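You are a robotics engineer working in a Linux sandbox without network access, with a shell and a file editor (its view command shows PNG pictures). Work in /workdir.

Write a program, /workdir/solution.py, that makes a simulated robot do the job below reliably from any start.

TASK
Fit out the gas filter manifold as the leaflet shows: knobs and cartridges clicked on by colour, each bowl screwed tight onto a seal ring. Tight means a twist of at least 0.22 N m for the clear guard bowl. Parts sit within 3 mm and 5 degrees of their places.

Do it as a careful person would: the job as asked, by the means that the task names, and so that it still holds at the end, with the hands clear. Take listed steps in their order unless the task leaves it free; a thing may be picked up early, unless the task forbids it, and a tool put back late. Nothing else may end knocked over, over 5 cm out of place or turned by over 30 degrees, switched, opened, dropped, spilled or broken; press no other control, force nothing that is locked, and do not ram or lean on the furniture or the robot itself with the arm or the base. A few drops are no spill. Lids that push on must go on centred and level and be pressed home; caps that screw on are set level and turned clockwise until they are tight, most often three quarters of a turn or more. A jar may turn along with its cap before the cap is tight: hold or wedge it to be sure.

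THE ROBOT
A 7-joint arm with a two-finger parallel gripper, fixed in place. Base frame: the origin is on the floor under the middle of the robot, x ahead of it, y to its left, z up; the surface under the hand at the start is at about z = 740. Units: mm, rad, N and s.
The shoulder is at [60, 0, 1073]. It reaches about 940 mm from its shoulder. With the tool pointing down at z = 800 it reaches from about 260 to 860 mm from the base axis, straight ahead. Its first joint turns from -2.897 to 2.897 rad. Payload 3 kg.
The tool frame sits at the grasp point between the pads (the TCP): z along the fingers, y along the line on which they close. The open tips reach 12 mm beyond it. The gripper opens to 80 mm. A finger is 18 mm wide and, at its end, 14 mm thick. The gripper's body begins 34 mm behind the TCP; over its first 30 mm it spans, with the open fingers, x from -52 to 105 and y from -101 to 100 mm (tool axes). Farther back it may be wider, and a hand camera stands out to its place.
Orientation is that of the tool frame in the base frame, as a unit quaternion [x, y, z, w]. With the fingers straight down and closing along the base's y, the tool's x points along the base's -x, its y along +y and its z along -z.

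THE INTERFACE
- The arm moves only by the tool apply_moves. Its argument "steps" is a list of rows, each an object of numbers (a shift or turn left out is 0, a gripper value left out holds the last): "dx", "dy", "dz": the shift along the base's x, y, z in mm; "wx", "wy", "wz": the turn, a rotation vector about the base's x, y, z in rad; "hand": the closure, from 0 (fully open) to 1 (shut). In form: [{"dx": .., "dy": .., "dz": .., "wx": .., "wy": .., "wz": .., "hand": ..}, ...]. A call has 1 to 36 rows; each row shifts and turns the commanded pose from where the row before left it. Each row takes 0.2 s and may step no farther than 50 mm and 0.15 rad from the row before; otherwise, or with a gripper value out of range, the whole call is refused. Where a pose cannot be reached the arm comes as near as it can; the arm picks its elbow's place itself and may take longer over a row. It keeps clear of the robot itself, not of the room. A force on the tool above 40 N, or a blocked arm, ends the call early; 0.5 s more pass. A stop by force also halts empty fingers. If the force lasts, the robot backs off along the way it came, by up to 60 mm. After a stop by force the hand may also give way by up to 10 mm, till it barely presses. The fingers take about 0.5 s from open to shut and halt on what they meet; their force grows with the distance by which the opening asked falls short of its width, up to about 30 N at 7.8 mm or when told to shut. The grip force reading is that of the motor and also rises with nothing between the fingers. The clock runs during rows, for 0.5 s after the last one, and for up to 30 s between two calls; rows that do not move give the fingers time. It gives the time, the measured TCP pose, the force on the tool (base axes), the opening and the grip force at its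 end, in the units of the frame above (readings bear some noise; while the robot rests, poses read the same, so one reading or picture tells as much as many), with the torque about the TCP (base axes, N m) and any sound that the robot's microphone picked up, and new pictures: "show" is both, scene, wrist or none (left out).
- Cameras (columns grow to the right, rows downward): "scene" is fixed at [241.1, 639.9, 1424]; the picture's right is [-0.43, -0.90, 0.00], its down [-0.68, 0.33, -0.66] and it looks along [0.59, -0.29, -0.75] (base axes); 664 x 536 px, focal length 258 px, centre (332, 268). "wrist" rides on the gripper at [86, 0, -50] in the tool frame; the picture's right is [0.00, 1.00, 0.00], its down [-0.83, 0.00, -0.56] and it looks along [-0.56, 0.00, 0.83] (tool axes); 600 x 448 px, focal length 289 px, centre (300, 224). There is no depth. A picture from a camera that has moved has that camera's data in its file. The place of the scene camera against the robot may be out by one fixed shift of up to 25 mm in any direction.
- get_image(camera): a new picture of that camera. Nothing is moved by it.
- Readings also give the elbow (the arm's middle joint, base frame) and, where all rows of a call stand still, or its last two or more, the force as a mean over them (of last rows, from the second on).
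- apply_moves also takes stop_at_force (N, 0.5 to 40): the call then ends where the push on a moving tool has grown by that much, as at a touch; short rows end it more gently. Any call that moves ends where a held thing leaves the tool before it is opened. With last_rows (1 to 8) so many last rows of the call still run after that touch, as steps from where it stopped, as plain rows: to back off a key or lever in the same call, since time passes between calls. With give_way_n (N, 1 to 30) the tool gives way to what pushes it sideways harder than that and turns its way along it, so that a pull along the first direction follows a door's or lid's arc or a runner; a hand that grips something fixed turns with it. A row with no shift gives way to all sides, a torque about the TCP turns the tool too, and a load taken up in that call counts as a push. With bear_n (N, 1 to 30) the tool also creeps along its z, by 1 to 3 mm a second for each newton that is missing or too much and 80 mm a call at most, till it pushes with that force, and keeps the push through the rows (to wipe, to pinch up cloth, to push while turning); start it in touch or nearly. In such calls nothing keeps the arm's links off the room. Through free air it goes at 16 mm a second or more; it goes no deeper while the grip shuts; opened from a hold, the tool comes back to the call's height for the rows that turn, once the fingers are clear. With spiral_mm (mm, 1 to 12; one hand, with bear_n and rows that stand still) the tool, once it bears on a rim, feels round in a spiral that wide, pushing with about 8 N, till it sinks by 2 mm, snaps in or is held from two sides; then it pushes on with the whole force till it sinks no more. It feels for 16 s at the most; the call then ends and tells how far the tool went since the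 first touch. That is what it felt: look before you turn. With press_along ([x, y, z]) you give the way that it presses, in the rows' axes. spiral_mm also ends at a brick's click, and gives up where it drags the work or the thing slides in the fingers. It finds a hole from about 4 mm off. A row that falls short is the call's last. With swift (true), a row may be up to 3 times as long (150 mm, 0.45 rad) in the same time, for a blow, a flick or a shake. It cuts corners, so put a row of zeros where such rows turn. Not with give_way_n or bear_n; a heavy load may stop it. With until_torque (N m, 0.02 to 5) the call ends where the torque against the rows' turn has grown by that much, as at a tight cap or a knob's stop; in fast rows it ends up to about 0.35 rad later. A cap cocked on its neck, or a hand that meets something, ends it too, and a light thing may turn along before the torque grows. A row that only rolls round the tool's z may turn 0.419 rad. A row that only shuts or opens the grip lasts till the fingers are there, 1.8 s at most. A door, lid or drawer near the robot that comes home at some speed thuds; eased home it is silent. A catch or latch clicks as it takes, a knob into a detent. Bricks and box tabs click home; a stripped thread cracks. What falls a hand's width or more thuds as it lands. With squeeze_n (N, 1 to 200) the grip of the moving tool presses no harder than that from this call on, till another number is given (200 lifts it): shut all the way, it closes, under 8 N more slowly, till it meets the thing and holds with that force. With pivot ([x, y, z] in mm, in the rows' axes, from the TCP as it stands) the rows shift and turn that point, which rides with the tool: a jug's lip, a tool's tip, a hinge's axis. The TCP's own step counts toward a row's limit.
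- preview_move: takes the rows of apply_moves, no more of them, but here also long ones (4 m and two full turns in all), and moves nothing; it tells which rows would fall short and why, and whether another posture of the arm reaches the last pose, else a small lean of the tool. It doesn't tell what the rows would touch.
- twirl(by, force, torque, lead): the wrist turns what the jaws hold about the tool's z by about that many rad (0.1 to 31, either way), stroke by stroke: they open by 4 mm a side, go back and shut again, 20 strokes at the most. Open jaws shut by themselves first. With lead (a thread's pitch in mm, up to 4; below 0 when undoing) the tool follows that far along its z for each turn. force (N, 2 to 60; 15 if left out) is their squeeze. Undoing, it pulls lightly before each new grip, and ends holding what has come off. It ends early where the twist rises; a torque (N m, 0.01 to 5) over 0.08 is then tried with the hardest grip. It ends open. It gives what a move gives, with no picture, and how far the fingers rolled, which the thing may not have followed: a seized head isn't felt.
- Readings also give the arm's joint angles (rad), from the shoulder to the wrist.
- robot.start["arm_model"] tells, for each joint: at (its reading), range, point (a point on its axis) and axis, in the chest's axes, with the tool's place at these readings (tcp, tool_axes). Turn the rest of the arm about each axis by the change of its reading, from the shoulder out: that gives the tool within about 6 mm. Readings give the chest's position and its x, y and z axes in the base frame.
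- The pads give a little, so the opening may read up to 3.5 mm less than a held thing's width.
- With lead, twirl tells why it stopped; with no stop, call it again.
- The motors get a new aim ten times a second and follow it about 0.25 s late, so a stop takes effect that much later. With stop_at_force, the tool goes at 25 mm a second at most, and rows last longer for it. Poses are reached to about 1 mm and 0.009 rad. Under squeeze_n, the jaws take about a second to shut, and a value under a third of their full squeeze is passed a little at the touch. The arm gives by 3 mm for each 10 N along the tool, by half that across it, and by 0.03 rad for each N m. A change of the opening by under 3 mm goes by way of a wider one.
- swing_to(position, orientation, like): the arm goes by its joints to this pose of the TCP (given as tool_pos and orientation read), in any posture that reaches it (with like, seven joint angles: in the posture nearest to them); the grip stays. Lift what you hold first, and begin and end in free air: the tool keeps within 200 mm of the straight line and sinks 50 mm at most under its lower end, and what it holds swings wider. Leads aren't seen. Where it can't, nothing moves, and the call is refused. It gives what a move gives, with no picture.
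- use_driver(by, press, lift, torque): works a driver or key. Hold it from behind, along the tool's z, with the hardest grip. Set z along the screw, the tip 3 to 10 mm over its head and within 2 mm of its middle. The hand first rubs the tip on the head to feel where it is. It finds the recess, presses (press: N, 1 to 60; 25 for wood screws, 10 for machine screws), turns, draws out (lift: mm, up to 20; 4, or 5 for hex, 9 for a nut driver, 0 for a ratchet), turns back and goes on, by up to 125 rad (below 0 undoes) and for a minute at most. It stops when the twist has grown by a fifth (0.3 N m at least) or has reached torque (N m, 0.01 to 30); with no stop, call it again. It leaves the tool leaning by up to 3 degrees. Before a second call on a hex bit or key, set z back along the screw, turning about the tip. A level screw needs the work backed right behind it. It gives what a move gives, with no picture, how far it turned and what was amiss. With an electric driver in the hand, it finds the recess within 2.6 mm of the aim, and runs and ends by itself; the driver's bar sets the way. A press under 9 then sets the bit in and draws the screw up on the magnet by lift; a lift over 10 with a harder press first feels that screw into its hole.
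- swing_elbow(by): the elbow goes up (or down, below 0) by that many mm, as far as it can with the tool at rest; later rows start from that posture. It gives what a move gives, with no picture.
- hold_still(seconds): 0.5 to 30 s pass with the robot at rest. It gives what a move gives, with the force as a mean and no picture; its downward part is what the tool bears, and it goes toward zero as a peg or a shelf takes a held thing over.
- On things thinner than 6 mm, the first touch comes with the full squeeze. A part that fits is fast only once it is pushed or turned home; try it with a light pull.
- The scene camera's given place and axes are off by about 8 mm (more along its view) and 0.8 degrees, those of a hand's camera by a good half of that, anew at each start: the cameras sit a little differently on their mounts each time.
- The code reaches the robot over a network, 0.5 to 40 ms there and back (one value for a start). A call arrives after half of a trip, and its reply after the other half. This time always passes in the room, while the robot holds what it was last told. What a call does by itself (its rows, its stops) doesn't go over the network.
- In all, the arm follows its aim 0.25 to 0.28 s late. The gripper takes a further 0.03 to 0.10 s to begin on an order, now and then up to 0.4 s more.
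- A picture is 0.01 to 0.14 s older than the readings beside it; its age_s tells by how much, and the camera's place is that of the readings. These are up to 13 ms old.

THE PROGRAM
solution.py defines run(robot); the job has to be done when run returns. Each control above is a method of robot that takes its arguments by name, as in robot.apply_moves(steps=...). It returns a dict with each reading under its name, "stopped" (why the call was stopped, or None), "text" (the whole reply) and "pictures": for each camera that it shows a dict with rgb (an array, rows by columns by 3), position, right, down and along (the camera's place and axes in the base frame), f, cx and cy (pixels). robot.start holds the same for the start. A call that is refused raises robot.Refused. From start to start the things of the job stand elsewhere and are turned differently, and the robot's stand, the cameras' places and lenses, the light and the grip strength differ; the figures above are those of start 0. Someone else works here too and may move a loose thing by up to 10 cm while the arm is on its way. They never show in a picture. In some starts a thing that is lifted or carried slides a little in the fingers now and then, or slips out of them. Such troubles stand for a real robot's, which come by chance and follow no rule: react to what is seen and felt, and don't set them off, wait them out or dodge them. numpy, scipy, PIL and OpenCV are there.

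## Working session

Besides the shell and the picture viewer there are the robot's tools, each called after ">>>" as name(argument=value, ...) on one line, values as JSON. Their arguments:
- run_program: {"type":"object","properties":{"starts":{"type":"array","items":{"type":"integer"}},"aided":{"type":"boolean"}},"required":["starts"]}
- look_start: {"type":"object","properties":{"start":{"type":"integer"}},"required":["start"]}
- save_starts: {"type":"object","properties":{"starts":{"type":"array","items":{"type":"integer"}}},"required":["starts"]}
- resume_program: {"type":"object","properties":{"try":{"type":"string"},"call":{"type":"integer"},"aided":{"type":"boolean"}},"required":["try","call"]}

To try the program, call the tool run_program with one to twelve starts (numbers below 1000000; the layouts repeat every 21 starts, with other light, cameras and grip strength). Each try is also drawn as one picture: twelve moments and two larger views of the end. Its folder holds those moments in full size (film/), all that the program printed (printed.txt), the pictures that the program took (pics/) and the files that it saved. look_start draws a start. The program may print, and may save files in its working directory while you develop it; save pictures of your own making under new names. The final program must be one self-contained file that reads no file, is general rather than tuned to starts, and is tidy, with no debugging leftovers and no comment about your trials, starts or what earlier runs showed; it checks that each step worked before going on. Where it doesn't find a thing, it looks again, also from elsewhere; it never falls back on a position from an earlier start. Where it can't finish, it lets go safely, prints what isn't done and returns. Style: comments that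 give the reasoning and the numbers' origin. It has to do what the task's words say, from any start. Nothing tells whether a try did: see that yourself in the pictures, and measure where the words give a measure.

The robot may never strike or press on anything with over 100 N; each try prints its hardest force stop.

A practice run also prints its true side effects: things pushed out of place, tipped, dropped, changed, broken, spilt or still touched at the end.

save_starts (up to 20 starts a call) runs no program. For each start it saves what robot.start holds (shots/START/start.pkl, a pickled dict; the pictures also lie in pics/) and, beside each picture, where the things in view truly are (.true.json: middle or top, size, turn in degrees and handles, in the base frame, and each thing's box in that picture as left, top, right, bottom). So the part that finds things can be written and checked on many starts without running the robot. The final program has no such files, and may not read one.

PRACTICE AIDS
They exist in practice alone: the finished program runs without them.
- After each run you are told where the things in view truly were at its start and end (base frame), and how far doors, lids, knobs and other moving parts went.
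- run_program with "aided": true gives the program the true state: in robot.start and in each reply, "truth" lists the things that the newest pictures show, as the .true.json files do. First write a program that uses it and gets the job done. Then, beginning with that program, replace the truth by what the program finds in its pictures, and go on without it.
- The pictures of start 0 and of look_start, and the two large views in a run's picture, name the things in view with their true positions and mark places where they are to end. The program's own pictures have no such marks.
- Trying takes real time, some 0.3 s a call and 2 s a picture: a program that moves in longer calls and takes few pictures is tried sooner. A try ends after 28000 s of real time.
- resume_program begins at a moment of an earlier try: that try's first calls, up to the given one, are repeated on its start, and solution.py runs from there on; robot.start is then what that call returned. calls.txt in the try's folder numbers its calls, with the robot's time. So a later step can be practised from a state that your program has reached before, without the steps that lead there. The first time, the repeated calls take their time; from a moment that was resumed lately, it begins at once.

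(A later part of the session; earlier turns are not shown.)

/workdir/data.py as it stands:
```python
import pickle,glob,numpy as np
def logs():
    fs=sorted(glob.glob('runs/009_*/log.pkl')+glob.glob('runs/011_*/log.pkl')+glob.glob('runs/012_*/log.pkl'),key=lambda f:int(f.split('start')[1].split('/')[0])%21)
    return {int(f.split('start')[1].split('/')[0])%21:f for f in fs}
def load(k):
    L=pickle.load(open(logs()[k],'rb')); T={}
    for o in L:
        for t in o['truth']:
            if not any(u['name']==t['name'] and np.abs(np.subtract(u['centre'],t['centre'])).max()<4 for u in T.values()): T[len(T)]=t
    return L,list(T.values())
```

```bash
cd /workdir && cat src/8_job.py
```

```text
# ---------------------------------------------------------------------------
# The job
# ---------------------------------------------------------------------------

# Headings (from the shoulder's line of sight), slants and distances of the camera.
CALIBRATION = ((0, 0.55, 330), (1.2, 0.55, 290), (1.2, 0.2, 290), (-1.2, 0.2, 290), (-1.2, 0.55, 290))
WIDE = ((-1.1, 0.55, 370), (0, 0.7, 380), (0, 0.25, 370), (1.1, 0.55, 370))
CLOSE = ((-1.3, 0.6, 230), (0, 0.75, 230), (0, 0.2, 230), (1.3, 0.6, 230))
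TIGHT = 0.3  # N m: the task's 0.22 with room for the error of the reading
THREAD, PITCH = 6.0, 2.0  # how far a bowl screws down till it meets its ring, and how far in one turn


class Job:
    def __init__(self, robot):
        self.robot, self.arm = robot, Arm(robot)
        self.random = np.random.default_rng(0)
        self.mount = np.zeros(6)
        self.scene = None
        self.hunts_left = 0           # searches of the whole table that may still end in vain
        self.part = self.grip = None  # the part in the hand, and its pose in the tool frame
        picture = robot.start["pictures"]["wrist"]
        self.eye = (picture["position"] - self.arm.p) @ self.arm.R
        self.sight = np.array(picture["along"]) @ self.arm.R

    # Moving and looking

    def planner(self, part):
        return Planner(self.scene, self.arm.model, part)

    def travel(self, p, R):
        """To a pose, or to as near above it as leaves room all round."""
        arm, skin, step = self.arm, hand_skin(self.arm.width), 40
        if self.part:  # gently, as one carries small things near a table's edge
            skin, step = np.r_[skin, self.grip.skin(8)], 14
        ways = self.planner(self.part).ways((arm.aim_p, arm.aim_R), (p, R), skin)
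        if not any(arm.sweep(path, step) for path in ways):
            raise Trouble("the arm finds no way there")

    def lower(self, by):
        """Straight down among things. A touch sends the hand back up, to see what has changed."""
        arm = self.arm
        if by > 0 and arm.shift(-by * UP, step=5, stop_at_force=5):
            self.check_grip()
            self.scene.failures.append((arm.p, arm.R))
            arm.shift(20 * UP, step=5)
            self.hunt(arm.p)
            raise Trouble("the hand touched something on its way down")

    def look(self):
        """A picture from the hand. It also shows whether a held part has slid."""
        arm, part, grip = self.arm, self.part, self.grip
        arm.shift(np.zeros(3), show="wrist")  # a row at rest, since a picture is older than the readings
        view = View(arm.reply["pictures"]["wrist"], arm, self.mount)
        if part:
            part.p, part.R = arm.p + arm.R @ grip.p, arm.R @ grip.R
            slide = search_slide(part, view, arm.R[:, 1])
            part.p, grip.p = part.p + slide, grip.p + slide @ arm.R
            view.in_front.append(part.skin(8))
            view.remount(self.mount)
        return view

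    def look_round(self, target, vantages):
        """Pictures of a point from several sides; flatter ones where the arm does not reach over it."""
        model, views = self.arm.model, []
        bearing = model.polar(target, DOWN)[0]
        for heading, slant, distance in vantages:
            tips = np.arctan2(-self.sight[0], self.sight[2]) - slant - span(0, 0.9, 0.1)
            R = yawed(bearing + heading) @ turn(np.outer(tips, [0, 1, 0])) @ DOWN
            p = target - R @ (self.eye + distance * self.sight)
            for easy in np.flatnonzero(model.solve(p, R)[1] < 1)[:1]:
                try:
                    self.travel(p[easy], R[easy])
                    views.append(self.look())
                except Trouble as trouble:
                    print(f"One view is left out: {trouble}.")
        return views

    # Finding

    def find_manifold(self):
        """Pans over the table till the manifold shows; seen from five sides it also calibrates the camera."""
        arm = self.arm
        for bearing in (None, 0.5, 1.0, -0.5, 0, -1.0, 1.5, -1.5):
            if bearing is not None:  # at a height that clears the leaflet
                path = np.linspace(arm.model.polar(arm.aim_p, arm.aim_R), [bearing, 480, 0, 0, 0, 0], 40)
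                path[:, 2] = TABLE + 320
                arm.sweep(path)
            value, found = search_manifold(self.look(), self.random)
            if value < 0.45:  # other things reach 0.3
                continue
            found.p[2] = TABLE
            self.scene = self.scene or Scene(found, self.random)
            self.scene.manifold = found
            self.scene.move_fitted()
            views = self.look_round(found.at(0, 0, DECK), CALIBRATION)
            if len(views) > 2 and fit(found, views, leeway([20, 20, 0], [0, 0, 0.05]), self.scene.parts,
                                      reaches=(12, 9, 6, 4, 3, 2, 2, 2), mount=self.mount).min() > 0.45:
                self.scene.move_fitted()
                return views
        raise Trouble("the manifold is not to be found")

    def survey(self):
        """Maps the table: the parts lie about the boards on either side of the manifold."""
        views = self.find_manifold()
        for side in (-1, 1):
            views += self.look_round(self.scene.manifold.at(20, 330 * side, 60), WIDE[::-side])
        self.scene.map_table(views)
        for shape, count in self.missing():
            self.scene.find_parts(shape, count, views)

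    def missing(self):
        """Shapes of which parts are not accounted for, and how many; the plainest to see first."""
        needed = [(make(colour), 1) for make in (cartridge, knob) for colour in STATIONS] + [(ring(), 3), (bowl(), 3)]
        known = [(part.shape.kind, part.shape.colour) for part in self.scene.parts]
        counts = [(shape, count - known.count((shape.kind, shape.colour))) for shape, count in needed]
        return [(shape, count) for shape, count in counts if count > 0]

    def hunt(self, near):
        """Checks the loose parts about a point and looks for missing ones: there first, then all over the table."""
        scene, near = self.scene, np.r_[near[:2], TABLE + 30]
        places = sorted((scene.manifold.at(x, y, 30) for x in (-150, 80) for y in (-450, -150, 150, 450)),
                        key=lambda place: norm(place - near)) if self.hunts_left else []
        views = []
        for place, vantages in [(near, CLOSE), (near, WIDE[::-1]), *((place, WIDE) for place in places)]:
            views = views[-4:] + self.look_round(place, vantages)
            for part in scene.loose():
                seeing = nearest_views(part.middle, views)
                nearby = part is not self.part and len(seeing) > 1 and norm(part.middle - place) < 220
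                if nearby and scene.likeness(part, seeing) < 0.35:
                    scene.parts.remove(part)
            known = len(scene.parts)
            for shape, count in self.missing() if len(views) > 2 else []:
                scene.find_parts(shape, count, views)
            for part in scene.parts[known:]:
                part.views = views if place is near and norm(part.middle - near) < 130 else []
            if not self.missing():
                return
        self.hunts_left = max(self.hunts_left - 1, 0)

    def find_again(self, part):
        """Forgets where a part was thought to be, and looks for it from there."""
        self.scene.parts.remove(part)
        self.hunt(part.middle)

    def measure_manifold(self, views):
        """It stands loose, so it is measured anew before and after each part goes on."""
        scene, stand = self.scene, self.scene.manifold
        fits = []
        for reaches in ((3, 2, 2), (10, 7, 5, 3, 2, 2)):  # the wide search alone may take shadows for edges
            moved = Thing(stand.shape, stand.p, stand.R)
            share = fit(moved, views, leeway([3, 3, 0], [0, 0, 0.02]), scene.others(self.part), reaches=reaches).max()
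            fits.append((share, moved))
        share, moved = max(fits, key=lambda pair: pair[0])
        if share < 0.35:
            self.find_manifold()
            raise Trouble("the manifold was not where it had been")
        scene.manifold = moved
        scene.move_fitted()

    # Picking up

    def next_move(self, kind):
        """The part to take next, with its grip: one in the way, else one that is due; else a neighbour of these."""
        scene, shoulder = self.scene, self.arm.model.shoulder
        due = sorted((part for part in scene.loose() if part.shape.kind == kind),
                     key=lambda part: (not part.standing, norm(part.p - shoulder)))
        for wanted in ([part for part in scene.loose() if scene.in_the_way(part)], due):
            gaps = {other: min(norm(other.middle - part.middle) for part in wanted)
                    for other in scene.loose() if wanted and other not in wanted}
            neighbours = [other for other in gaps if gaps[other] < 170]  # within the sweep of the palm and the camera
            neighbours.sort(key=lambda other: gaps[other] - other.middle[2])  # the near and the tall hinder most
            for part in wanted + neighbours:
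                if not part.standing and not part.views:  # which way up it lies shows only from near by
                    self.find_again(part)
                    return None
                choice = self.planner(part).choose_grip(self.seat_for(part, kind))
                if choice:
                    return part, *choice
        for part in due[:1]:
            self.find_again(part)
        raise Trouble(f"no {kind} can be gripped" if due else f"a {kind} is not to be found")

    def seat_for(self, part, kind):
        """The part as it would sit on the manifold; None if its turn has not come or something lies there."""
        scene = self.scene
        for colour, place in scene.free_seats(kind).items():
            if part.shape.kind == kind and part.shape.colour in (colour, None):
                seat = Thing(part.shape, scene.manifold.at(*place), scene.manifold.R, place)
                column = seat.p + np.outer(span(0, 100, 5), UP)
                strays = [other for other in scene.loose() if other is not part]
                if not any(other.covers(column, part.shape.radius + 3).any() for other in strays):
                    return seat
        return None

    def approach(self, part, grip, R):
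        """Brings the open fingers round a part, making sure on the way that it is still there."""
        arm, scene = self.arm, self.scene
        self.travel(part.p - R @ grip.p + HOVER * UP, R)
        arm.jaws(opening_for(part.shape))
        views = list(part.views)
        for last in (False, True):
            views.append(self.look())
            scene.refine(part, views)
            if scene.likeness(part, views[-1:]) < 0.4:
                self.find_again(part)
                raise Trouble(f"the {part} was not where it had been")
            if not last and scene.seems_reversed(part, views[-1:]):
                part.p, part.R, part.standing = part.at(0, 0, part.shape.length), part.R @ DOWN, False
                part.views = views
                raise Trouble(f"the {part} is the other way round")
            R = turn(swing(R @ grip.axis, part.axis)) @ R
            p = part.p - R @ grip.p
            arm.align(R)
            arm.settle(np.r_[p[:2], arm.p[2]], 0.8 if last else 2.0)
            if not last:
                self.lower(arm.p[2] - p[2] - 45)  # at 45 the tips are still above the part
        if not arm.shift((p[2] - arm.p[2]) * UP, step=4, stop_at_force=4):
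            arm.settle(p, 0.8)
        elif arm.p[2] > p[2] + 3:
            scene.failures.append((p, R))
            arm.shift(20 * UP, step=5)
            self.find_again(part)
            raise Trouble(f"the fingers met something at the {part}")

    def pick(self, part, grip, R):
        arm = self.arm
        self.approach(part, grip, R)
        # The pads will bring the part into the plane between them.
        axis = unit(part.axis @ arm.R * [1, 0, 1])
        axes = np.c_[np.cross([0, 1, 0], axis), [0, 1, 0], axis]
        self.part, self.grip = part, Thing(part.shape, (part.p - arm.p) @ arm.R * [1, 0, 1], axes)
        arm.jaws(0)
        self.check_grip()
        start = arm.aim_p
        if arm.shift(15 * UP, step=3, rest=3, stop_at_force=12) or arm.force[2] < -3:  # no part weighs over 1 N
            self.check_grip()
            self.scene.failures.append((start, R))
            arm.line(start, step=3, stop_at_force=12)
            self.let_go()
            self.find_again(part)
            raise Trouble(f"the {part} is caught")

    def check_grip(self):
        """The opening reads up to 3.5 mm less than the width held, and a bowl is 5 thinner than its collar."""
        part = self.part
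        if part and not -10 < self.arm.width - 2 * part.shape.radius < 2.5:
            self.let_go()
            self.find_again(part)
            raise Trouble(f"the {part} is not in the fingers")

    def let_go(self):
        arm, part = self.arm, self.part
        part.p, part.R, part.views = arm.p + arm.R @ self.grip.p, arm.R @ self.grip.R, []
        self.part = self.grip = None
        arm.jaws(opening_for(part.shape))

    # Putting down

    def put(self, kind):
        """Takes the held part to its seat, or else to a free spot from where the next grip can."""
        arm, part, grip = self.arm, self.part, self.grip
        seat = self.seat_for(part, kind) if part.standing and part.misses < 2 else None
        name, goal, R = self.planner(part).choose_goal(grip, seat)
        goal, entry = (seat, SEATS[kind][2]) if name == "seat" else (goal, 0)
        self.travel(goal.p - R @ grip.p + (entry + 35) * UP, R)
        views = []
        for last in (False, True):
            self.check_grip()
            views.append(self.look())
            if goal is seat:
                self.measure_manifold(views)
                seat.p = self.scene.manifold.at(*seat.seat)
            if not last:
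                arm.settle(np.r_[goal.p[:2], part.p[2]], 1.5, grip.p)
                self.lower(part.p[2] - goal.p[2] - entry - 14)
        if goal is seat:
            arm.settle(seat.p + (entry + 5) * UP, 0.45, grip.p)
            self.seat_part(seat)
        else:
            self.set_down(name)

    def set_down(self, name):
        arm, part = self.arm, self.part
        arm.shift(-min(28, arm.tips - TABLE - 1.5) * UP, step=1.2, stop_at_force=2.5)
        self.check_grip()
        self.let_go()
        part.standing = name == "stand"
        if part.standing:
            part.p, part.R = np.r_[part.middle[:2], TABLE], np.eye(3)
        arm.shift(45 * UP, step=8)
        if part.misses > 1:  # it may be the wrong way up
            self.find_again(part)

    # Fitting

    def above(self, seat):
        """How far the held part still is from its seat."""
        return (self.arm.p + self.arm.R @ self.grip.p - seat.p)[2]

    def press(self, seat, force, step=1.0):
        """Down till the part bears with that force. It aims well past home: the arm gives 0.3 mm for each newton."""
        self.arm.shift(-(self.above(seat) + 0.3 * force + 10) * UP, step=step, stop_at_force=force)
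        self.check_grip()
        return self.arm.heard

    def feel(self):
        """From a rim, feels round for the hole."""
        self.arm.shift(np.zeros(3), bear_n=9, spiral_mm=4, press_along=[0, 0, -1])
        self.arm.take_aim()
        self.check_grip()
        return self.arm.heard

    def click_on(self, seat):
        """A knob snaps at 2 N and a cartridge at 10. Unheard, a part is tried with a light pull."""
        force = {"knob": 6, "cartridge": 15}[seat.shape.kind]
        if "snap" in self.press(seat, force, 0.8) or "snap" in self.feel() or "snap" in self.press(seat, force, 0.8):
            return True
        resists = self.above(seat) < 3 and self.arm.shift(6 * UP, step=0.3, stop_at_force=3.5)
        return bool(resists) and self.above(seat) < 4

    def work_on(self, seat):
        """A ring has 0.6 mm of play, and swings in the pads where it catches: it is worked on in small circles."""
        arm, entry = self.arm, SEATS["ring"][2]
        rows = np.arange(32)
        for radius in (1.5, 2.2, 2.8):
            top = arm.aim_p + (entry + 3 - self.above(seat)) * UP
            helix = top + yawed(rows * np.pi / 4)[:, 0] * radius - np.outer(rows * 0.35, UP)
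            arm.line(top, step=3)
            if not arm.follow([(p, arm.aim_R) for p in helix], stop_at_force=16):
                arm.line(np.r_[top[:2], arm.aim_p[2]])
            self.press(seat, 7)
            if arm.tips < seat.p[2] + 1.5 or self.above(seat) < 2.5:  # caught on one side, it stays 6 mm high
                arm.shift(1.2 * UP)  # the tips are not to scrape the deck as they open
                return True
        return False

    def set_on(self, seat):
        """A bowl comes to rest on its thread 6 mm short of home, but on top of the boss at 8."""
        self.press(seat, 4)
        if self.above(seat) > THREAD + 1.2:
            self.feel()
        return self.above(seat) < THREAD + 4

    def seat_part(self, seat):
        arm, part = self.arm, self.part
        kind = part.shape.kind
        if not {"ring": self.work_on, "bowl": self.set_on}.get(kind, self.click_on)(seat):
            part.misses += 1
            arm.shift(20 * UP, step=3, stop_at_force=15)
            raise Trouble(f"the {part} did not go onto its seat")
        self.let_go()
        if kind == "bowl":
            self.screw(part, seat)
        part.seat = seat.seat
        self.scene.move_fitted()
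        arm.shift(50 * UP, step=8)

    def screw(self, part, seat):
        """Turns a bowl that rests on its thread till it is tight. The hand takes it anew, square on the thread."""
        arm = self.arm
        grip = Thing(part.shape, 110 * UP, DOWN)
        part.p, part.R = seat.p + THREAD * UP, seat.R
        if angle_between(arm.R[:, 2], -UP) > 0.05 or arm.p[2] < part.at(0, 0, 100)[2]:
            R = self.planner(part).reach([grip], part.p[None], part.R[None], 0)[1][0, 0]
            arm.shift(45 * UP, step=8)
            self.travel(part.at(0, 0, 155), R)
            self.measure_manifold([self.look()])
            part.p = self.scene.manifold.at(*seat.seat) + THREAD * UP
            arm.settle(np.r_[part.p[:2], arm.p[2]], 0.8)
            self.lower(arm.p[2] - part.at(0, 0, 110)[2])
        arm.settle(part.at(0, 0, 110), 0.4)
        turned = 0
        for _ in range(4):
            rolled, why = arm.twirl(12, force=25, torque=TIGHT, lead=PITCH)
            turned += rolled
            if "torque" in why and turned * PITCH / (2 * np.pi) > THREAD - 1.5:
                return
        arm.twirl(-min(turned + 2, 31), force=25, lead=-PITCH)  # it is cocked, or the thread has not taken
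        arm.jaws(opening_for(part.shape))
        arm.shift(45 * UP, step=8)
        self.find_again(part)
        raise Trouble(f"the {part} did not come tight on its ring")

    def inspect(self, kind):
        """Looks the fitted parts of a kind over. One that is not home counts as loose again."""
        scene = self.scene
        views = self.look_round(scene.manifold.at(0, 0, 60), CLOSE)
        if len(views) < 3:
            raise Trouble("the manifold cannot be seen from all sides")
        self.measure_manifold(views)
        for part in [part for part in scene.parts if part.shape.kind == kind]:
            if not scene.is_home(part, views):
                self.find_again(part)
                raise Trouble(f"the {part} does not sit right")

    # The whole

    def fit_all(self, kind):
        """Takes up parts and puts them down till every seat of one kind is filled."""
        self.hunts_left = 3
        for _ in range(24):  # a part may take three moves, and its neighbours some more
            try:
                self.check_grip()
                if not self.scene.free_seats(kind):
                    self.inspect(kind)
                if not self.scene.free_seats(kind):
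                    return
                if not self.part:
                    if self.missing() and self.hunts_left:
                        self.hunt(self.scene.manifold.p)
                    move = self.next_move(kind)
                    if not move:
                        continue
                    self.pick(*move)
                self.put(kind)
            except (Trouble, self.robot.Refused) as trouble:
                print(f"Trying again: {trouble}.")
        raise Trouble(f"the tries at the {kind}s are used up")

    def give_up(self):
        """Puts down what the hand holds: on a free spot if there is one, else where it is."""
        if self.part:
            self.part.standing, self.part.misses = False, 0
            try:
                self.put(None)
            except (Trouble, self.robot.Refused):
                if self.part:
                    self.arm.shift(-max(self.arm.p[2] - TABLE, 0) * UP, step=3, stop_at_force=3)
                    self.let_go()
        for kind in SEATS:
            for colour in self.scene.free_seats(kind) if self.scene else STATIONS:
                print(f"Not done: the {kind} at the {colour} station.")

    def run(self):
        arm = self.arm
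        try:
            arm.line(np.r_[arm.p[:2], max(arm.p[2], TABLE + 300)])
            self.survey()
            for kind in SEATS:
                self.fit_all(kind)
            print("Done: all knobs, rings, cartridges and bowls are fitted.")
        except (Trouble, self.robot.Refused) as trouble:
            print(f"Giving up: {trouble}.")
            self.give_up()
        arm.shift(60 * UP, step=10)


def run(robot):
    Job(robot).run()
```

```bash
cd /workdir && cat dev_spy.py build.sh sub.py replay.py; cat t_108.py; cat t_plan.py; ls runs | tail -30
```

```text
# ---- development logging ----
import pickle, traceback, time
LOG=[]; NOTES=[]; STATE={'truth':None,'t':0,'n':0}
def strip(r):
    r=dict(r); r['pictures']={k:{a:b for a,b in v.items() if a!='rgb'} for k,v in r.get('pictures',{}).items()}; return r
def say(*a):
    line=f"[{STATE['n']:4d} {STATE['t']:6.0f}] "+' '.join(str(np.round(x,1).tolist()) if isinstance(x,np.ndarray) else f'{x:.2f}' if isinstance(x,float) else str(x) for x in a)
    NOTES.append(line)
    if STATE.get('echo'): _print(line)
_print=print
def print(*a):
    say('PRINT',*a)
    if not STATE.get('echo') and str(a[0]).startswith(('Giving','Done')): _print(*a)
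class Spy:
    def __init__(s,robot): s.r=robot; s.start=robot.start; s.Refused=robot.Refused; LOG.append(('start',{},strip(robot.start)))
    def __getattr__(s,name):
        def call(**k):
            try: r=getattr(s.r,name)(**k)
            except s.r.Refused as e:
                LOG.append((name,k,str(e))); say('REFUSED',name,str(e)[:200]); raise
            LOG.append((name,k,strip(r))); STATE['n']=len(LOG)-1; STATE['t']=r.get('t',STATE['t']); STATE['w']=r.get('gripper_width',STATE.get('w'))
            if r.get('pictures') and 'truth' in r: STATE['truth']=r['truth']
            if r.get('heard'): say('heard',r['heard'])
            if r.get('stopped') and name!='preview_move': say('stop',name,r['stopped'][:70],np.array(r['contact_force']),'z',float(r['tool_pos'][2]))
            if name=='twirl': say('twirl',r.get('fingers rolled'),r.get('strokes'),np.array(r['tool_pos']),r['ft_torque'])
            if name=='swing_to': say('swing')
            if 'would fall short' in r: say('short',str(r['would fall short'])[:150])
            return r
        return call
def truth_of(q):
    c=[t for t in STATE['truth'] or [] if t['name'].endswith(q.shape.kind) and (q.shape.colour is None or t['name'].startswith(q.shape.colour))]
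    if not c: return ['(no truth)'] if STATE['truth'] else []
    mid=q.middle if q.shape.kind!='manifold' else q.at(0,0,24)
    t=min(c,key=lambda t:norm(mid-t['centre']))
    return ['err',mid-t['centre'],'tilt',round(float(np.degrees(np.arccos(np.clip(q.axis[2],-1,1)))),1),'/',t['tilt']]
def wrap(cls,name,before=None,after=None):
    f=getattr(cls,name)
    def g(s,*a,**k):
        if before: before(s,*a,**k)
        r=f(s,*a,**k)
        if after: after(s,r,*a,**k)
        return r
    setattr(cls,name,g)
def pol(j,p,R):
    o=j.arm.model.polar(p,R); return f"R{o[1]:.0f} out{-o[4]:.1f} sd{o[3]:.1f} roll{o[5]:.1f}"
def mf(j,p): return np.round((p-j.scene.manifold.p)@j.scene.manifold.R)
wrap(Job,'survey',after=lambda j,r:say('SURVEY',len(j.scene.parts),'mount',j.mount[:3],j.mount[3:]*1000,[f'{q}:{np.degrees(np.arccos(np.clip(q.axis[2],-1,1))):.0f}' for q in j.scene.parts if not q.standing]))
wrap(Job,'pick',before=lambda j,q,g,R:say('PICK',q,mf(j,q.middle),'slant',round(np.degrees(np.arctan2(-g.axis[0],-g.axis[2]))),g.p,pol(j,q.p-R@g.p,R)),
     after=lambda j,r,q,g,R:say(' gripped w',float(j.arm.width),'grip',j.grip.p))
wrap(Job,'hunt',before=lambda j,p:say('HUNT',mf(j,p),[str(Thing(s,0,0)) for s,c in j.missing()]),after=lambda j,r,p:say(' found',j.scene.parts[-1],mf(j,j.scene.parts[-1].middle),j.scene.parts[-1].standing,*truth_of(j.scene.parts[-1]),'missing',len(j.missing())))
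wrap(Scene,'likeness',after=lambda s,r,q,v:say('  like',q,float(r),*truth_of(q)))
wrap(Planner,'choose_goal',after=lambda s,r,g,seat:say('GOAL',r[0],np.round((r[1].middle-s.scene.manifold.p)@s.scene.manifold.R),round(float(np.degrees(np.arccos(np.clip(r[1].axis[2],-1,1)))))))
_slide=search_slide
def search_slide(q,v,pads):
    r=_slide(q,v,pads); say('  held',q,'w',float(STATE['w']),'slide',float(r[2]),*truth_of(q)); return r
wrap(Job,'measure_manifold',before=lambda j,v:STATE.update(m=j.scene.manifold.p.copy(),shares=[]),after=lambda j,r,v:say('  manifold moved',j.scene.manifold.p-STATE['m'],'share',np.round(np.array(STATE['shares'])*100),*truth_of(j.scene.manifold)[:2]))
wrap(Job,'seat_part',before=lambda j,s:say('  insert miss',j.arm.p+j.arm.R@j.grip.p-s.p-(SEATS[s.shape.kind][2]+5)*UP),after=lambda j,r,s:say('SEATED',Thing(s.shape,0,0)))
wrap(Job,'press',after=lambda j,r,s,*a:say('  above',float(j.above(s)),'tips',float(j.arm.tips-s.p[2])))
wrap(Job,'feel',before=lambda j:say('FEEL'))
_fit=fit
def fit(*a,**k):
    z=a[0].p[2]; r=_fit(*a,**k)
    if len(r): STATE.setdefault('shares',[]).append(r[-1]); STATE['last']=('share',float(r[-1]),'dz',float(a[0].p[2]-z))
    if k.get('mount') is not None: say('calibration shares',np.round(r*100))
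    return r
_like=likeness
def likeness(shape,p,R,views,reach,others=()):
    r=_like(shape,p,R,views,reach,others)
    if len(p)==2: say('  flip',shape.kind,len(views),'home',float(r[0]),'short',float(r[1:].max()),*truth_of(Thing(shape,p[0],R[0])))
    if len(p)==9 and reach==2: STATE.setdefault('hs',[]).append(round(float(r.max()),2))
    return r
wrap(Scene,'is_home',before=lambda s,q,v:STATE.update(hs=[]),after=lambda s,r,q,v:(r or q in s.parts) and say('INSPECT',q.shape.kind,len(v),r,STATE['hs'],*truth_of(q)))
_run=run
def run(robot):
    t0=time.time()
    try: _run(Spy(robot))
    except Exception:
        say(traceback.format_exc()); _print(traceback.format_exc().strip().splitlines()[-1][:150])
    say('END real',time.time()-t0)
    if not STATE.get('echo'):
        pickle.dump(LOG,open('log.pkl','wb')); open('notes.txt','w').write('\n'.join(NOTES)+'\n')
#!/bin/bash
cd /workdir; cat src/[0-9]*.py "$@" > solution.py; python3 -m py_compile solution.py
def sub(f,a,b):
    s=open(f).read(); assert s.count(a)==1,(f,s.count(a),a); open(f,'w').write(s.replace(a,b))
def between(f,a,b,new):
    s=open(f).read(); i=s.index(a); j=s.index(b,i) if b else len(s); open(f,'w').write(s[:i]+new+s[j:])
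# dev: replay(rundir, upto) re-runs the program on the logged replies; returns its namespace (ns['JOB'] is the Job)
import pickle,glob,os,sys,numpy as np
from PIL import Image
class Stop(BaseException): pass
def load_log(d):
    L=pickle.load(open(d+'/log.pkl','rb')); fs=iter(sorted(glob.glob(d+'/pics/*_wrist.png'),key=lambda f:int(os.path.basename(f).split('_')[0])))
    for n,k,r in L:
        if isinstance(r,dict) and 'wrist' in r['pictures']: r['pictures']['wrist']['file']=next(fs)
    return L
def rich(r):
    r=dict(r)
    if 'wrist' in r['pictures']:
        p=dict(r['pictures']['wrist']); p['rgb']=np.array(Image.open(p['file']).convert('RGB')); r['pictures']={'wrist':p}
    return r
class Fake:
    class Refused(Exception): pass
    def __init__(s,L,upto): s.L,s.i,s.upto=L,0,upto; s.start=rich(L[0][2])
    def __getattr__(s,name):
        def call(**k):
            s.i+=1
            if s.i>s.upto or s.i>=len(s.L): raise Stop
            n,_,r=s.L[s.i]
            if n!=name: print('DIVERGED at',s.i,n,name); raise Stop
            if isinstance(r,str): raise s.Refused(r)
            return rich(r)
        return call
def replay(d,upto,own=True,echo=True,patch=''):
    src=open(d+'/solution.py').read() if own else ''.join(open(f).read() for f in sorted(glob.glob('/workdir/src/[0-9]*.py'))+['/workdir/dev_spy.py'])
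    open('/workdir/_replay.py','w').write(src)
    ns={}; exec(compile(src,'/workdir/_replay.py','exec'),ns); exec(patch,ns); ns['STATE']['echo']=True
    if not echo: ns['_print']=lambda *a:None
    ns['wrap'](ns['Job'],'run',before=lambda j:ns.update(JOB=j))
    try: ns['run'](Fake(load_log(d),upto))
    except Stop: pass
    return ns
from lib import *
from replay import load_log
S,mount=unsnap('022_start108_526'); L=load_log('runs/022_start108'); model=Kinematics(L[0][2])
q=S.loose()[0]; print(q.p,q.axis,q.middle,lowest(q.shape,q.p,q.axis))
P=Planner(S,model,q); grips,costs=grips_for(q.shape)
cost,tool=P.reach(grips,q.p[None],frame_along(q.axis)[None],-0.8)
spots=P.spots(); print(spots)
st=P.stands(grips,spots)[2].min(1)
for g,c,s in zip(grips,cost[:,0],st):
    if np.isfinite(c): print(round(np.degrees(np.arctan2(-g.axis[0],-g.axis[2]))),g.p,round(c,2),round(s,2))
flat=P.rests(spots,np.pi/2)
ng=[g for g in grips if angle_between(g.axis,-UP)<1.4]
on=P.stands(ng,spots[:1])[2].min(1,initial=np.inf,keepdims=True); r=P.reach(ng,*flat,-0.8)[0]+on
k=np.argmin(norm(flat[1][:,:,2]-q.axis)+norm(flat[0]-q.p)/50); print('predicted',flat[0][k],flat[1][k][:,2])
for g,c in zip(ng,r[:,k]):
    if np.isfinite(c): print('  next',round(np.degrees(np.arctan2(-g.axis[0],-g.axis[2]))),g.p,round(c,2))
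print(r.min(0).reshape(3,12))
print('----')
skin=hand_skin(opening_for(q.shape))
for name,pp,RR in (('real',q.p,frame_along(q.axis)),('pred',flat[0][k],flat[1][k])):
  for g in grips:
    sl=round(np.degrees(np.arctan2(-g.axis[0],-g.axis[2])))
    if abs(sl) in (45,60) and norm(g.p)>100:
        R=(RR@SPINS)@g.R.T; p=pp-R@g.p
        for i in np.flatnonzero((R[:,2,2]<-0.3)&(np.abs(R[:,2,1])<0.1)):
            qq,s=model.solve(p[i:i+1],R[i:i+1])
            print(name,sl,g.p,'lean',np.degrees(np.arccos(-R[i,2,2])).round(1),'sunk',P.depths(skin,p[i:i+1],R[i:i+1],2).max().round(1),'strain',s,model.solve(p[i:i+1]+HOVER*UP,R[i:i+1])[1],'wrist',P.wrist_depth(qq),qq[0])
from lib import *
cal=pickle.load(open('cal.pkl','rb'))
def scene(k):
    d=pickle.load(open(f'v/scene{k}.pkl','rb')); mount,p,R=cal[k]
    S=Scene(Thing(manifold(),p,R),np.random.default_rng(0))
    for a in('table','into_heap','heaps','bare'): setattr(S,a,d[a])
    S.boards=[Thing(board(a,b,c),p,R) for a,b,c,p,R in d['boards']]
    for a,c,p,R in pickle.load(open(f'v/parts{k}.pkl','rb')):
        if a=='board': continue
        t=Thing({'knob':knob,'cartridge':cartridge}[a](c) if c else {'bowl':bowl,'ring':ring}[a](),p,R)
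        if t.axis[2]>0.97: t.standing=True; t.R=np.eye(3); t.p[2]=758 if a=='ring' else t.p[2]
        S.parts.append(t)
    return S,Kinematics(d['start'])
SEAT={'knob':(STEM_ROW,DECK+6),'ring':(PORT_ROW,DECK),'cartridge':(PORT_ROW,DECK+12),'bowl':(PORT_ROW,DECK+4)}
def desc(K,p,R):
    po=K.polar(p,R); q,s=K.solve(p[None],R[None])
    return f"R{po[1]:.0f} out{-po[4]:.1f} sd{po[3]:.1f} roll{po[5]:.1f} s{s[0]:.1f}"

if __name__=='__main__':
  for k in map(int,sys.argv[1:]):
    S,K=scene(k); t0=time.time(); out=[]
    def move(q,seat):
        P=Planner(S,K,q); g=P.choose_grip(seat)
        if g is None: return None
        grip,R=g; name,goal,R2=P.choose_goal(grip,seat if q.standing else None)
        sl=np.degrees(np.arctan2(-grip.axis[0],-grip.axis[2])); h=-grip.p[0]/grip.axis[0] if abs(grip.axis[0])>.01 else grip.p[2]
        if name!='seat' or abs(sl)>1:
            l=(goal.middle-S.manifold.p)@S.manifold.R
            out.append(f"   {'' if seat else 'ASIDE '}{q} sl{sl:.0f} h{h:.0f} [{desc(K,q.p-R@grip.p,R)}] -> {name} {np.degrees(np.arccos(goal.axis[2])):.0f} ({l[0]:.0f},{l[1]:.0f}) [{desc(K,goal.p-R2@grip.p,R2)}]")
        q.p,q.R,q.standing=goal.p,goal.R,name!='lay'
        if name=='stand': q.R=np.eye(3); q.p[2]=TABLE
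        q.fitted=name=='seat'
        return name
    for q in S.parts:
        if not q.standing and min(norm(q.middle-S.manifold.at(24,y,26)) for y in (-88,0,88))<150: move(q,None)
    for kind in SEAT:
        free=list(STATIONS)
        for it in range(12):
            todo=sorted([q for q in S.parts if q.shape.kind==kind and not q.fitted],key=lambda q:(not q.standing,norm(q.p-K.shoulder)))
            if not todo: break
            for q in todo:
                c=q.shape.colour or free[0]
                r=move(q,Thing(q.shape,S.manifold.at(SEAT[kind][0],STATIONS[c],SEAT[kind][1]),S.manifold.R))
                if r=='seat': free.remove(c)
                if r: break
            else:
                for o in sorted([o for o in S.others(todo[0]) if not o.fitted],key=lambda o:norm(o.middle-todo[0].middle)-o.middle[2]):
                    if norm(o.middle-todo[0].middle)<170 and move(o,None): break
        else: out.append(f'   !! {kind} loops')
    print(k,round(time.time()-t0),'s'); print('\n'.join(out),flush=True)
019_start55
019_start57
019_start59
019_start60
019_start62
020_start43
020_start46
020_start48
020_start55
020_start57
021_start43
021_start44
021_start46
021_start49
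021_start53
021_start54
021_start59
021_start60
022_start105
022_start106
022_start107
022_start108
022_start109
022_start110
022_start111
022_start112
022_start113
022_start114
022_start115
022_start116
```

```bash
cd /workdir && cat lib.py snap.py; cat t_hold4.py; cat t_seed.py; grep -n "PRINT\|PICK\|GOAL\|SEATED\|HUNT\|found\|heard" runs/022_start106/notes.txt | sed -n 1,140p
```

```text
# dev: loads src into one namespace
import glob
exec(compile(''.join(open(f).read() for f in sorted(glob.glob('/workdir/src/[0-9]*.py'))),'/workdir/_all.py','exec'))
open('/workdir/_all.py','w').write(''.join(open(f).read() for f in sorted(glob.glob('/workdir/src/[0-9]*.py'))))
from data import logs,load
from sheet import sheet
import time,sys,pickle
np.set_printoptions(precision=2,suppress=True,linewidth=200)
class FakeArm:
    def __init__(s,o): s.p=np.array(o['tool_pos'],float); s.R=Rotation.from_quat(o['orientation']).as_matrix(); s.width=o['gripper_width']
def mkview(o,mount): return View(o['pictures']['wrist'],FakeArm(o),mount)
def overlay(view,things,zoom=1,centre=None,half=None):
    im=view.rgb.copy(); im[~view.open]=im[~view.open]//2+np.uint8([60,0,60])
    x0=y0=0
    if centre is not None:
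        c=view.project(centre); x0=int(np.clip(c[0]-half,0,600-2*half)); y0=int(np.clip(c[1]-half,0,448-2*half)); im=im[y0:y0+2*half,x0:x0+2*half]
    im=cv2.resize(im,None,fx=zoom,fy=zoom,interpolation=cv2.INTER_CUBIC)
    for t in things:
        P,N,S=t.shape.outline(t.p[None],t.R[None],view.eye)
        for u in view.project(P[0][S[0]]):
            u=(u-[x0,y0]+.5)*zoom-.5
            if abs(u).max()<5000: cv2.circle(im,tuple(np.int32(np.round(u*16))),int(16*(0.7 if zoom<2 else 1.3)),(255,255,0) if t.shape.kind!='manifold' else (255,0,255),-1,cv2.LINE_AA,4)
    return im[::-1,::-1]
MK={'knob':lambda c:knob(c),'cartridge':lambda c:cartridge(c),'bowl':lambda c:bowl(),'ring':lambda c:ring(),'manifold':lambda c:manifold()}
def unsnap(name):
    D=pickle.load(open(f'/workdir/v/snap_{name}.pkl','rb'))
    def th(t):
        shape=MK[t['kind']](t['colour']) if t['kind']!='board' else board(t['drums'][0][0],t['drums'][0][4],t['drums'][0][3])
        q=Thing(shape,t['p'],t['R'],t['seat']); q.standing=t['standing']; return q
    S=Scene(th(D['manifold']),np.random.default_rng(0)); S.plan.corner=D['corner']; S.boards=[th(b) for b in D['boards']]; S.parts=[th(q) for q in D['parts']]; S.failures=D['failures']
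    for k,v in D['maps'].items(): setattr(S,k,v)
    return S,D['mount']
# dev: snap.py run call -> replays a run to that call and pickles the scene as plain data (v/snap_run_call.pkl)
import sys,pickle
from replay import *
d,n=sys.argv[1],int(sys.argv[2])
ns=replay('runs/'+d,n,echo=False); j=ns['JOB']; s=j.scene
th=lambda t:dict(kind=t.shape.kind,colour=t.shape.colour,p=t.p,R=t.R,standing=t.standing,seat=t.seat,drums=t.shape.drums)
pickle.dump(dict(mount=j.mount,manifold=th(s.manifold),boards=[th(b) for b in s.boards],parts=[th(q) for q in s.parts],failures=s.failures,
  maps={k:getattr(s,k) for k in('table','bare','heaps','into_heap')},corner=s.plan.corner,grip=j.grip and th(j.grip)),open(f'v/snap_{d}_{n}.pkl','wb'))
from lib import *
from replay import rich
D=pickle.load(open('v/held.pkl','rb')); part,of=int(sys.argv[1]),int(sys.argv[2])
runs=sorted({o['run'] for o in D})[part::of]; t0=time.time(); n=0
for o in D:
    if o['run'] not in runs or o['k']>2: continue
    A=FakeArm(o['r']); v=mkview(rich(o['r']),o['mount']); shape=MK[o['kind']](o['colour'])
    if o['k']==1: g=Thing(shape,o['gp'].copy(),turn([0,o['slant'],0])@DOWN)
    m0=A.p+A.R@g.middle; a0=g.axis
    askew=search_hold(g,A,v); m1=A.p+A.R@g.middle; n+=1
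    if askew or abs((m1-m0)[2]-o['old'])>1.1:
        t=min(o['truth'],key=lambda t:norm(m0-t['centre'])) if o['truth'] else None
        print(o['run'].replace('start',''),o['n'],o['kind'],(o['goal'] or '')[:4],'ASKEW' if askew else '','old',o['old'],'new',(m1-m0).round(1),'sw',np.degrees(angle_between(a0,g.axis)).round(),
          *(('err',(m1-t['centre']).round(1),'tilt',np.degrees(np.arccos((A.R@g.axis)[2])).round(),t['tilt']) if t else ()))
print(n,(time.time()-t0)/n)
from lib import *
from replay import load_log,rich
def ranks(S,V,targets,known=()):
    plan = Plan(S.manifold.p, 700, 5)
    cells = S.plan.cells(plan.points(np.indices((plan.size,) * 2).transpose(1, 2, 0)))
    floor = np.where(S.table & (S.into_heap < 25), S.ground(), np.inf)[cells]
    heights = TABLE + np.arange(2, 70, plan.cell); out=[]
    for size,h in ((44,False),(39,True)):
        sd=seeds(V,'black',plan,heights,size,floor,h); sd=np.array([s for s in sd if not any(p.covers(s,5) for p in known)])[:40]
        out.append([(int(k),int(norm(sd[k]-t))) if len(ks:=np.flatnonzero(norm(sd-t)<15)) and (k:=ks[0])>=0 else None for t in targets])
    return out
def views(L,mount,a,b): return [mkview(rich(L[i][2]),mount) for i in range(a,b+1) if isinstance(L[i][2],dict) and 'wrist' in L[i][2]['pictures']]
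if sys.argv[1]=='hunts':
  for snap,cases in (('022_start113_216',[(216,228,(-123,151,2)),(478,489,(18,-86,40)),(531,543,(24,-89,34)),(574,585,(24,-89,34))]),('022_start109_174',[(174,186,(-104,181,2))]),('022_start115_312',[(312,324,(-12,195,12)),(439,451,(3,196,11))])):
    S,mount=unsnap(snap); L=load_log('runs/'+snap[:12])
    for a,b,t in cases:
        V=views(L,mount,a,b); print(snap,a,len(V),ranks(S,V,[S.manifold.at(*t)],[p for p in S.parts if p.shape.kind!='ring' or a<400]))
else:
  import re
  for d in sorted(glob.glob('runs/018_*')+glob.glob('runs/021_*')):
    notes=open(d+'/notes.txt').read().splitlines(); L=load_log(d); l=next(l for l in notes if 'SURVEY' in l)
    m=re.search(r'mount (\[.*?\]) (\[.*?\])',l); mount=np.r_[eval(m[1]),np.array(eval(m[2]))/1000]; n=int(l[1:5])
    V=views(L,mount,3,n); T={str(np.round(np.array(t['centre'])/8))+t['name']:t for e in L[:n+1] if isinstance(e[2],dict) for t in e[2].get('truth',[])}.values()
    t=next(t for t in T if t['name']=='filter manifold'); M=Thing(manifold(),np.r_[t['centre'][:2],TABLE],yawed(np.radians(t['yaw']+90)))
    fit(M,V[:5],leeway([3,3,0],[0,0,.02]),reaches=(3,2,2,2)); S=Scene(M,np.random.default_rng(0)); S.map_table(V)
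    print(d,ranks(S,V,[np.array(t['centre']) for t in T if t['name'].endswith('ring')]))
16:[  45     53] PICK green knob [-118.0, -366.0, 18.0] slant 0 [0.0, 0.0, 15.0] R410 out0.0 sd0.0 roll0.1
21:[  55    102] GOAL seat [-36.0, -88.0, 40.0] 0
27:[  68    125] heard snap
30:[  70    128] SEATED green knob
31:[  70    128] PICK orange knob [-82.0, -207.0, 18.0] slant 0 [0.0, 0.0, 15.0] R418 out0.0 sd0.0 roll-0.3
36:[  80    145] GOAL seat [-36.0, 0.0, 40.0] 0
42:[  92    166] heard snap
45:[  94    169] SEATED orange knob
46:[  94    169] PICK blue knob [-75.0, -310.0, 18.0] slant -30 [-4.2, 0.0, 16.4] R435 out-0.1 sd0.5 roll-1.3
52:[ 107    190] GOAL seat [-36.0, 88.0, 40.0] 0
61:[ 117    212] heard snap
63:[ 119    215] SEATED blue knob
68:[ 132    229] PICK ring [-100.0, 234.0, 20.0] slant -15 [-0.5, 0.0, 13.6] R599 out-0.0 sd-0.3 roll1.5
73:[ 145    250] GOAL seat [25.0, -88.0, 28.0] 0
81:[ 160    280] SEATED ring
82:[ 160    280] PICK ring [-96.0, 307.0, 20.0] slant -15 [-0.5, 0.0, 13.6] R657 out0.1 sd-0.2 roll2.0
86:[ 171    301] GOAL seat [25.0, 0.0, 28.0] 0
94:[ 186    330] SEATED ring
95:[ 186    330] PICK ring [-92.0, 381.0, 20.0] slant 15 [0.5, 0.0, 13.6] R719 out0.1 sd-0.2 roll-1.2
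99:[ 197    351] GOAL seat [25.0, 88.0, 28.0] 0
107:[ 216    385] SEATED ring
113:[ 232    402] PICK blue cartridge [-29.0, -285.0, 57.0] slant 0 [0.0, 0.0, 85.0] R474 out0.0 sd0.0 roll-0.1
118:[ 241    420] GOAL seat [25.0, 88.0, 85.0] 0
124:[ 251    444] heard snap
127:[ 253    448] SEATED blue cartridge
128:[ 253    448] PICK orange cartridge [-28.0, -457.0, 47.0] slant 0 [0.0, 0.0, 85.0] R528 out0.0 sd0.0 roll-0.0
133:[ 266    468] GOAL seat [25.0, -0.0, 85.0] 0
139:[ 275    490] heard snap
142:[ 277    493] SEATED orange cartridge
143:[ 277    493] PICK green cartridge [108.0, -269.0, 47.0] slant 0 [0.0, 0.0, 85.0] R608 out0.0 sd0.0 roll0.1
148:[ 289    511] GOAL seat [25.0, -88.0, 85.0] 0
150:[ 291    517] PRINT Trying again: the arm was stopped on its way (stopped in row 13: the held thing left the tool; the commanded pose is now the measured one).
151:[ 292    518] HUNT [87.0, -131.0, 82.0] ['green cartridge']
153:[ 305    533]  found green cartridge [103.0, -143.0, 47.0] True missing 0
154:[ 305    533] PRINT Trying again: the green cartridge is not in the fingers.
155:[ 305    533] PICK green cartridge [103.0, -143.0, 47.0] slant 0 [0.0, 0.0, 85.0] R605 out0.0 sd0.0 roll-0.1
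160:[ 314    551] GOAL seat [25.0, -88.0, 85.0] 0
166:[ 322    569] heard snap
169:[ 324    572] SEATED green cartridge
174:[ 337    586] PICK bowl [-16.0, 229.0, 69.0] slant 0 [0.0, 0.0, 110.0] R655 out0.0 sd0.0 roll0.0
178:[ 347    605] GOAL seat [25.0, -88.0, 89.0] 0
189:[ 364    728] SEATED bowl
190:[ 364    728] PICK bowl [73.0, 255.0, 59.0] slant 0 [0.0, 0.0, 110.0] R740 out0.0 sd0.0 roll0.1
194:[ 375    746] GOAL seat [25.0, -0.0, 89.0] 0
204:[ 385    785] PRINT Trying again: the bowl did not go onto its seat.
205:[ 385    785] GOAL seat [25.0, 0.0, 89.0] 0
214:[ 408    837] heard pop
225:[ 414    876] HUNT [25.0, 0.0, 95.0] ['bowl']
227:[ 439    912]  found bowl [65.0, -35.0, 44.0] False missing 0
228:[ 439    912] PRINT Trying again: the bowl did not come tight on its ring.
229:[ 439    912] PICK bowl [65.0, -35.0, 44.0] slant 75 [58.0, 0.0, 21.5] R594 out-0.7 sd0.2 roll-0.3
233:[ 448    940] GOAL lay [-150.0, 35.0, 22.0] 90
238:[ 460    965] PICK bowl [-18.0, 360.0, 69.0] slant 0 [0.0, 0.0, 110.0] R750 out0.0 sd0.0 roll-0.1
242:[ 471    984] GOAL seat [25.0, 0.0, 89.0] 0
246:[ 477   1002] HUNT [25.0, 1.0, 193.0] []
252:[ 490   1028]  found bowl [-150.0, 36.0, 25.0] False missing 0
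253:[ 490   1028] PRINT Trying again: the hand touched something on its way down.
254:[ 490   1028] GOAL seat [25.0, 0.0, 89.0] 0
258:[ 495   1040] HUNT [25.0, -1.0, 193.0] []
264:[ 508   1066]  found bowl [-150.0, 36.0, 25.0] False missing 0
265:[ 508   1066] PRINT Trying again: the hand touched something on its way down.
266:[ 508   1066] GOAL seat [25.0, 0.0, 89.0] 0
270:[ 513   1079] HUNT [24.0, -1.0, 193.0] []
276:[ 526   1103]  found bowl [-150.0, 35.0, 25.0] False missing 0
277:[ 526   1103] PRINT Trying again: the hand touched something on its way down.
278:[ 526   1103] GOAL seat [25.0, -0.0, 89.0] 0
282:[ 531   1115] HUNT [25.0, 0.0, 193.0] []
288:[ 544   1139]  found bowl [-149.0, 36.0, 25.0] False missing 0
289:[ 544   1139] PRINT Trying again: the hand touched something on its way down.
290:[ 544   1139] GOAL seat [25.0, 0.0, 89.0] 0
294:[ 549   1150] HUNT [25.0, 0.0, 193.0] []
300:[ 562   1176]  found bowl [-150.0, 36.0, 25.0] False missing 0
301:[ 562   1176] PRINT Trying again: the hand touched something on its way down.
302:[ 562   1176] GOAL seat [25.0, -0.0, 89.0] 0
306:[ 567   1188] HUNT [25.0, -1.0, 193.0] []
312:[ 580   1213]  found bowl [-150.0, 36.0, 25.0] False missing 0
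313:[ 580   1213] PRINT Trying again: the hand touched something on its way down.
314:[ 580   1213] GOAL seat [25.0, 0.0, 89.0] 0
318:[ 586   1227] HUNT [25.0, 0.0, 193.0] []
324:[ 599   1251]  found bowl [-150.0, 35.0, 25.0] False missing 0
325:[ 599   1251] PRINT Trying again: the hand touched something on its way down.
326:[ 599   1251] GOAL seat [25.0, 0.0, 89.0] 0
330:[ 604   1264] HUNT [25.0, 1.0, 193.0] []
336:[ 617   1290]  found bowl [-150.0, 35.0, 25.0] False missing 0
337:[ 617   1290] PRINT Trying again: the hand touched something on its way down.
338:[ 617   1290] GOAL seat [25.0, -0.0, 89.0] 0
342:[ 622   1302] HUNT [24.0, -0.0, 193.0] []
348:[ 635   1328]  found bowl [-150.0, 35.0, 25.0] False missing 0
349:[ 635   1328] PRINT Trying again: the hand touched something on its way down.
350:[ 635   1328] GOAL seat [25.0, -0.0, 89.0] 0
354:[ 640   1340] HUNT [25.0, -0.0, 193.0] []
360:[ 653   1367]  found bowl [-150.0, 35.0, 25.0] False missing 0
361:[ 653   1367] PRINT Trying again: the hand touched something on its way down.
362:[ 653   1367] GOAL seat [25.0, -0.0, 89.0] 0
366:[ 658   1379] HUNT [24.0, 0.0, 192.0] []
372:[ 671   1406]  found bowl [-150.0, 36.0, 25.0] False missing 0
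373:[ 671   1406] PRINT Trying again: the hand touched something on its way down.
374:[ 671   1406] GOAL seat [25.0, -0.0, 89.0] 0
378:[ 676   1419] HUNT [24.0, -1.0, 192.0] []
384:[ 689   1445]  found bowl [-150.0, 35.0, 25.0] False missing 0
385:[ 689   1445] PRINT Trying again: the hand touched something on its way down.
386:[ 689   1445] GOAL seat [25.0, -0.0, 89.0] 0
390:[ 694   1456] HUNT [25.0, -0.0, 193.0] []
396:[ 707   1482]  found bowl [-150.0, 36.0, 25.0] False missing 0
397:[ 707   1482] PRINT Trying again: the hand touched something on its way down.
398:[ 707   1482] GOAL seat [25.0, -0.0, 89.0] 0
402:[ 712   1495] HUNT [24.0, -0.0, 193.0] []
408:[ 725   1520]  found bowl [-150.0, 36.0, 25.0] False missing 0
409:[ 725   1520] PRINT Trying again: the hand touched something on its way down.
410:[ 725   1520] GOAL seat [25.0, 0.0, 89.0] 0
414:[ 730   1531] HUNT [25.0, -0.0, 192.0] []
420:[ 743   1557]  found bowl [-150.0, 36.0, 25.0] False missing 0
421:[ 743   1557] PRINT Trying again: the hand touched something on its way down.
422:[ 743   1557] GOAL seat [25.0, -0.0, 89.0] 0
426:[ 748   1569] HUNT [24.0, -2.0, 192.0] []
432:[ 761   1595]  found bowl [-150.0, 35.0, 25.0] False missing 0
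433:[ 761   1595] PRINT Trying again: the hand touched something on its way down.
434:[ 761   1595] GOAL seat [25.0, 0.0, 89.0] 0
438:[ 766   1607] HUNT [24.0, 0.0, 192.0] []
444:[ 779   1633]  found bowl [-149.0, 36.0, 25.0] False missing 0
445:[ 779   1633] PRINT Trying again: the hand touched something on its way down.
446:[ 779   1633] GOAL seat [25.0, -0.0, 89.0] 0
450:[ 784   1647] HUNT [24.0, -1.0, 192.0] []
456:[ 798   1671]  found bowl [-150.0, 35.0, 25.0] False missing 0
457:[ 798   1671] PRINT Trying again: the hand touched something on its way down.
458:[ 798   1671] GOAL seat [25.0, 0.0, 89.0] 0
462:[ 804   1683] HUNT [25.0, -0.0, 191.0] []
468:[ 817   1710]  found bowl [-150.0, 36.0, 25.0] False missing 0
469:[ 817   1710] PRINT Trying again: the hand touched something on its way down.
470:[ 817   1710] GOAL seat [25.0, 0.0, 89.0] 0
474:[ 822   1723] HUNT [26.0, -0.0, 192.0] []
480:[ 836   1749]  found bowl [-150.0, 35.0, 25.0] False missing 0
481:[ 836   1749] PRINT Trying again: the hand touched something on its way down.
482:[ 836   1749] PRINT Giving up: the tries at the bowls are used up.
483:[ 836   1749] GOAL stand [153.0, -166.0, 59.0] 0
487:[ 844   1766] PRINT Not done: the bowl at the orange station.
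488:[ 844   1766] PRINT Not done: the bowl at the blue station.
```

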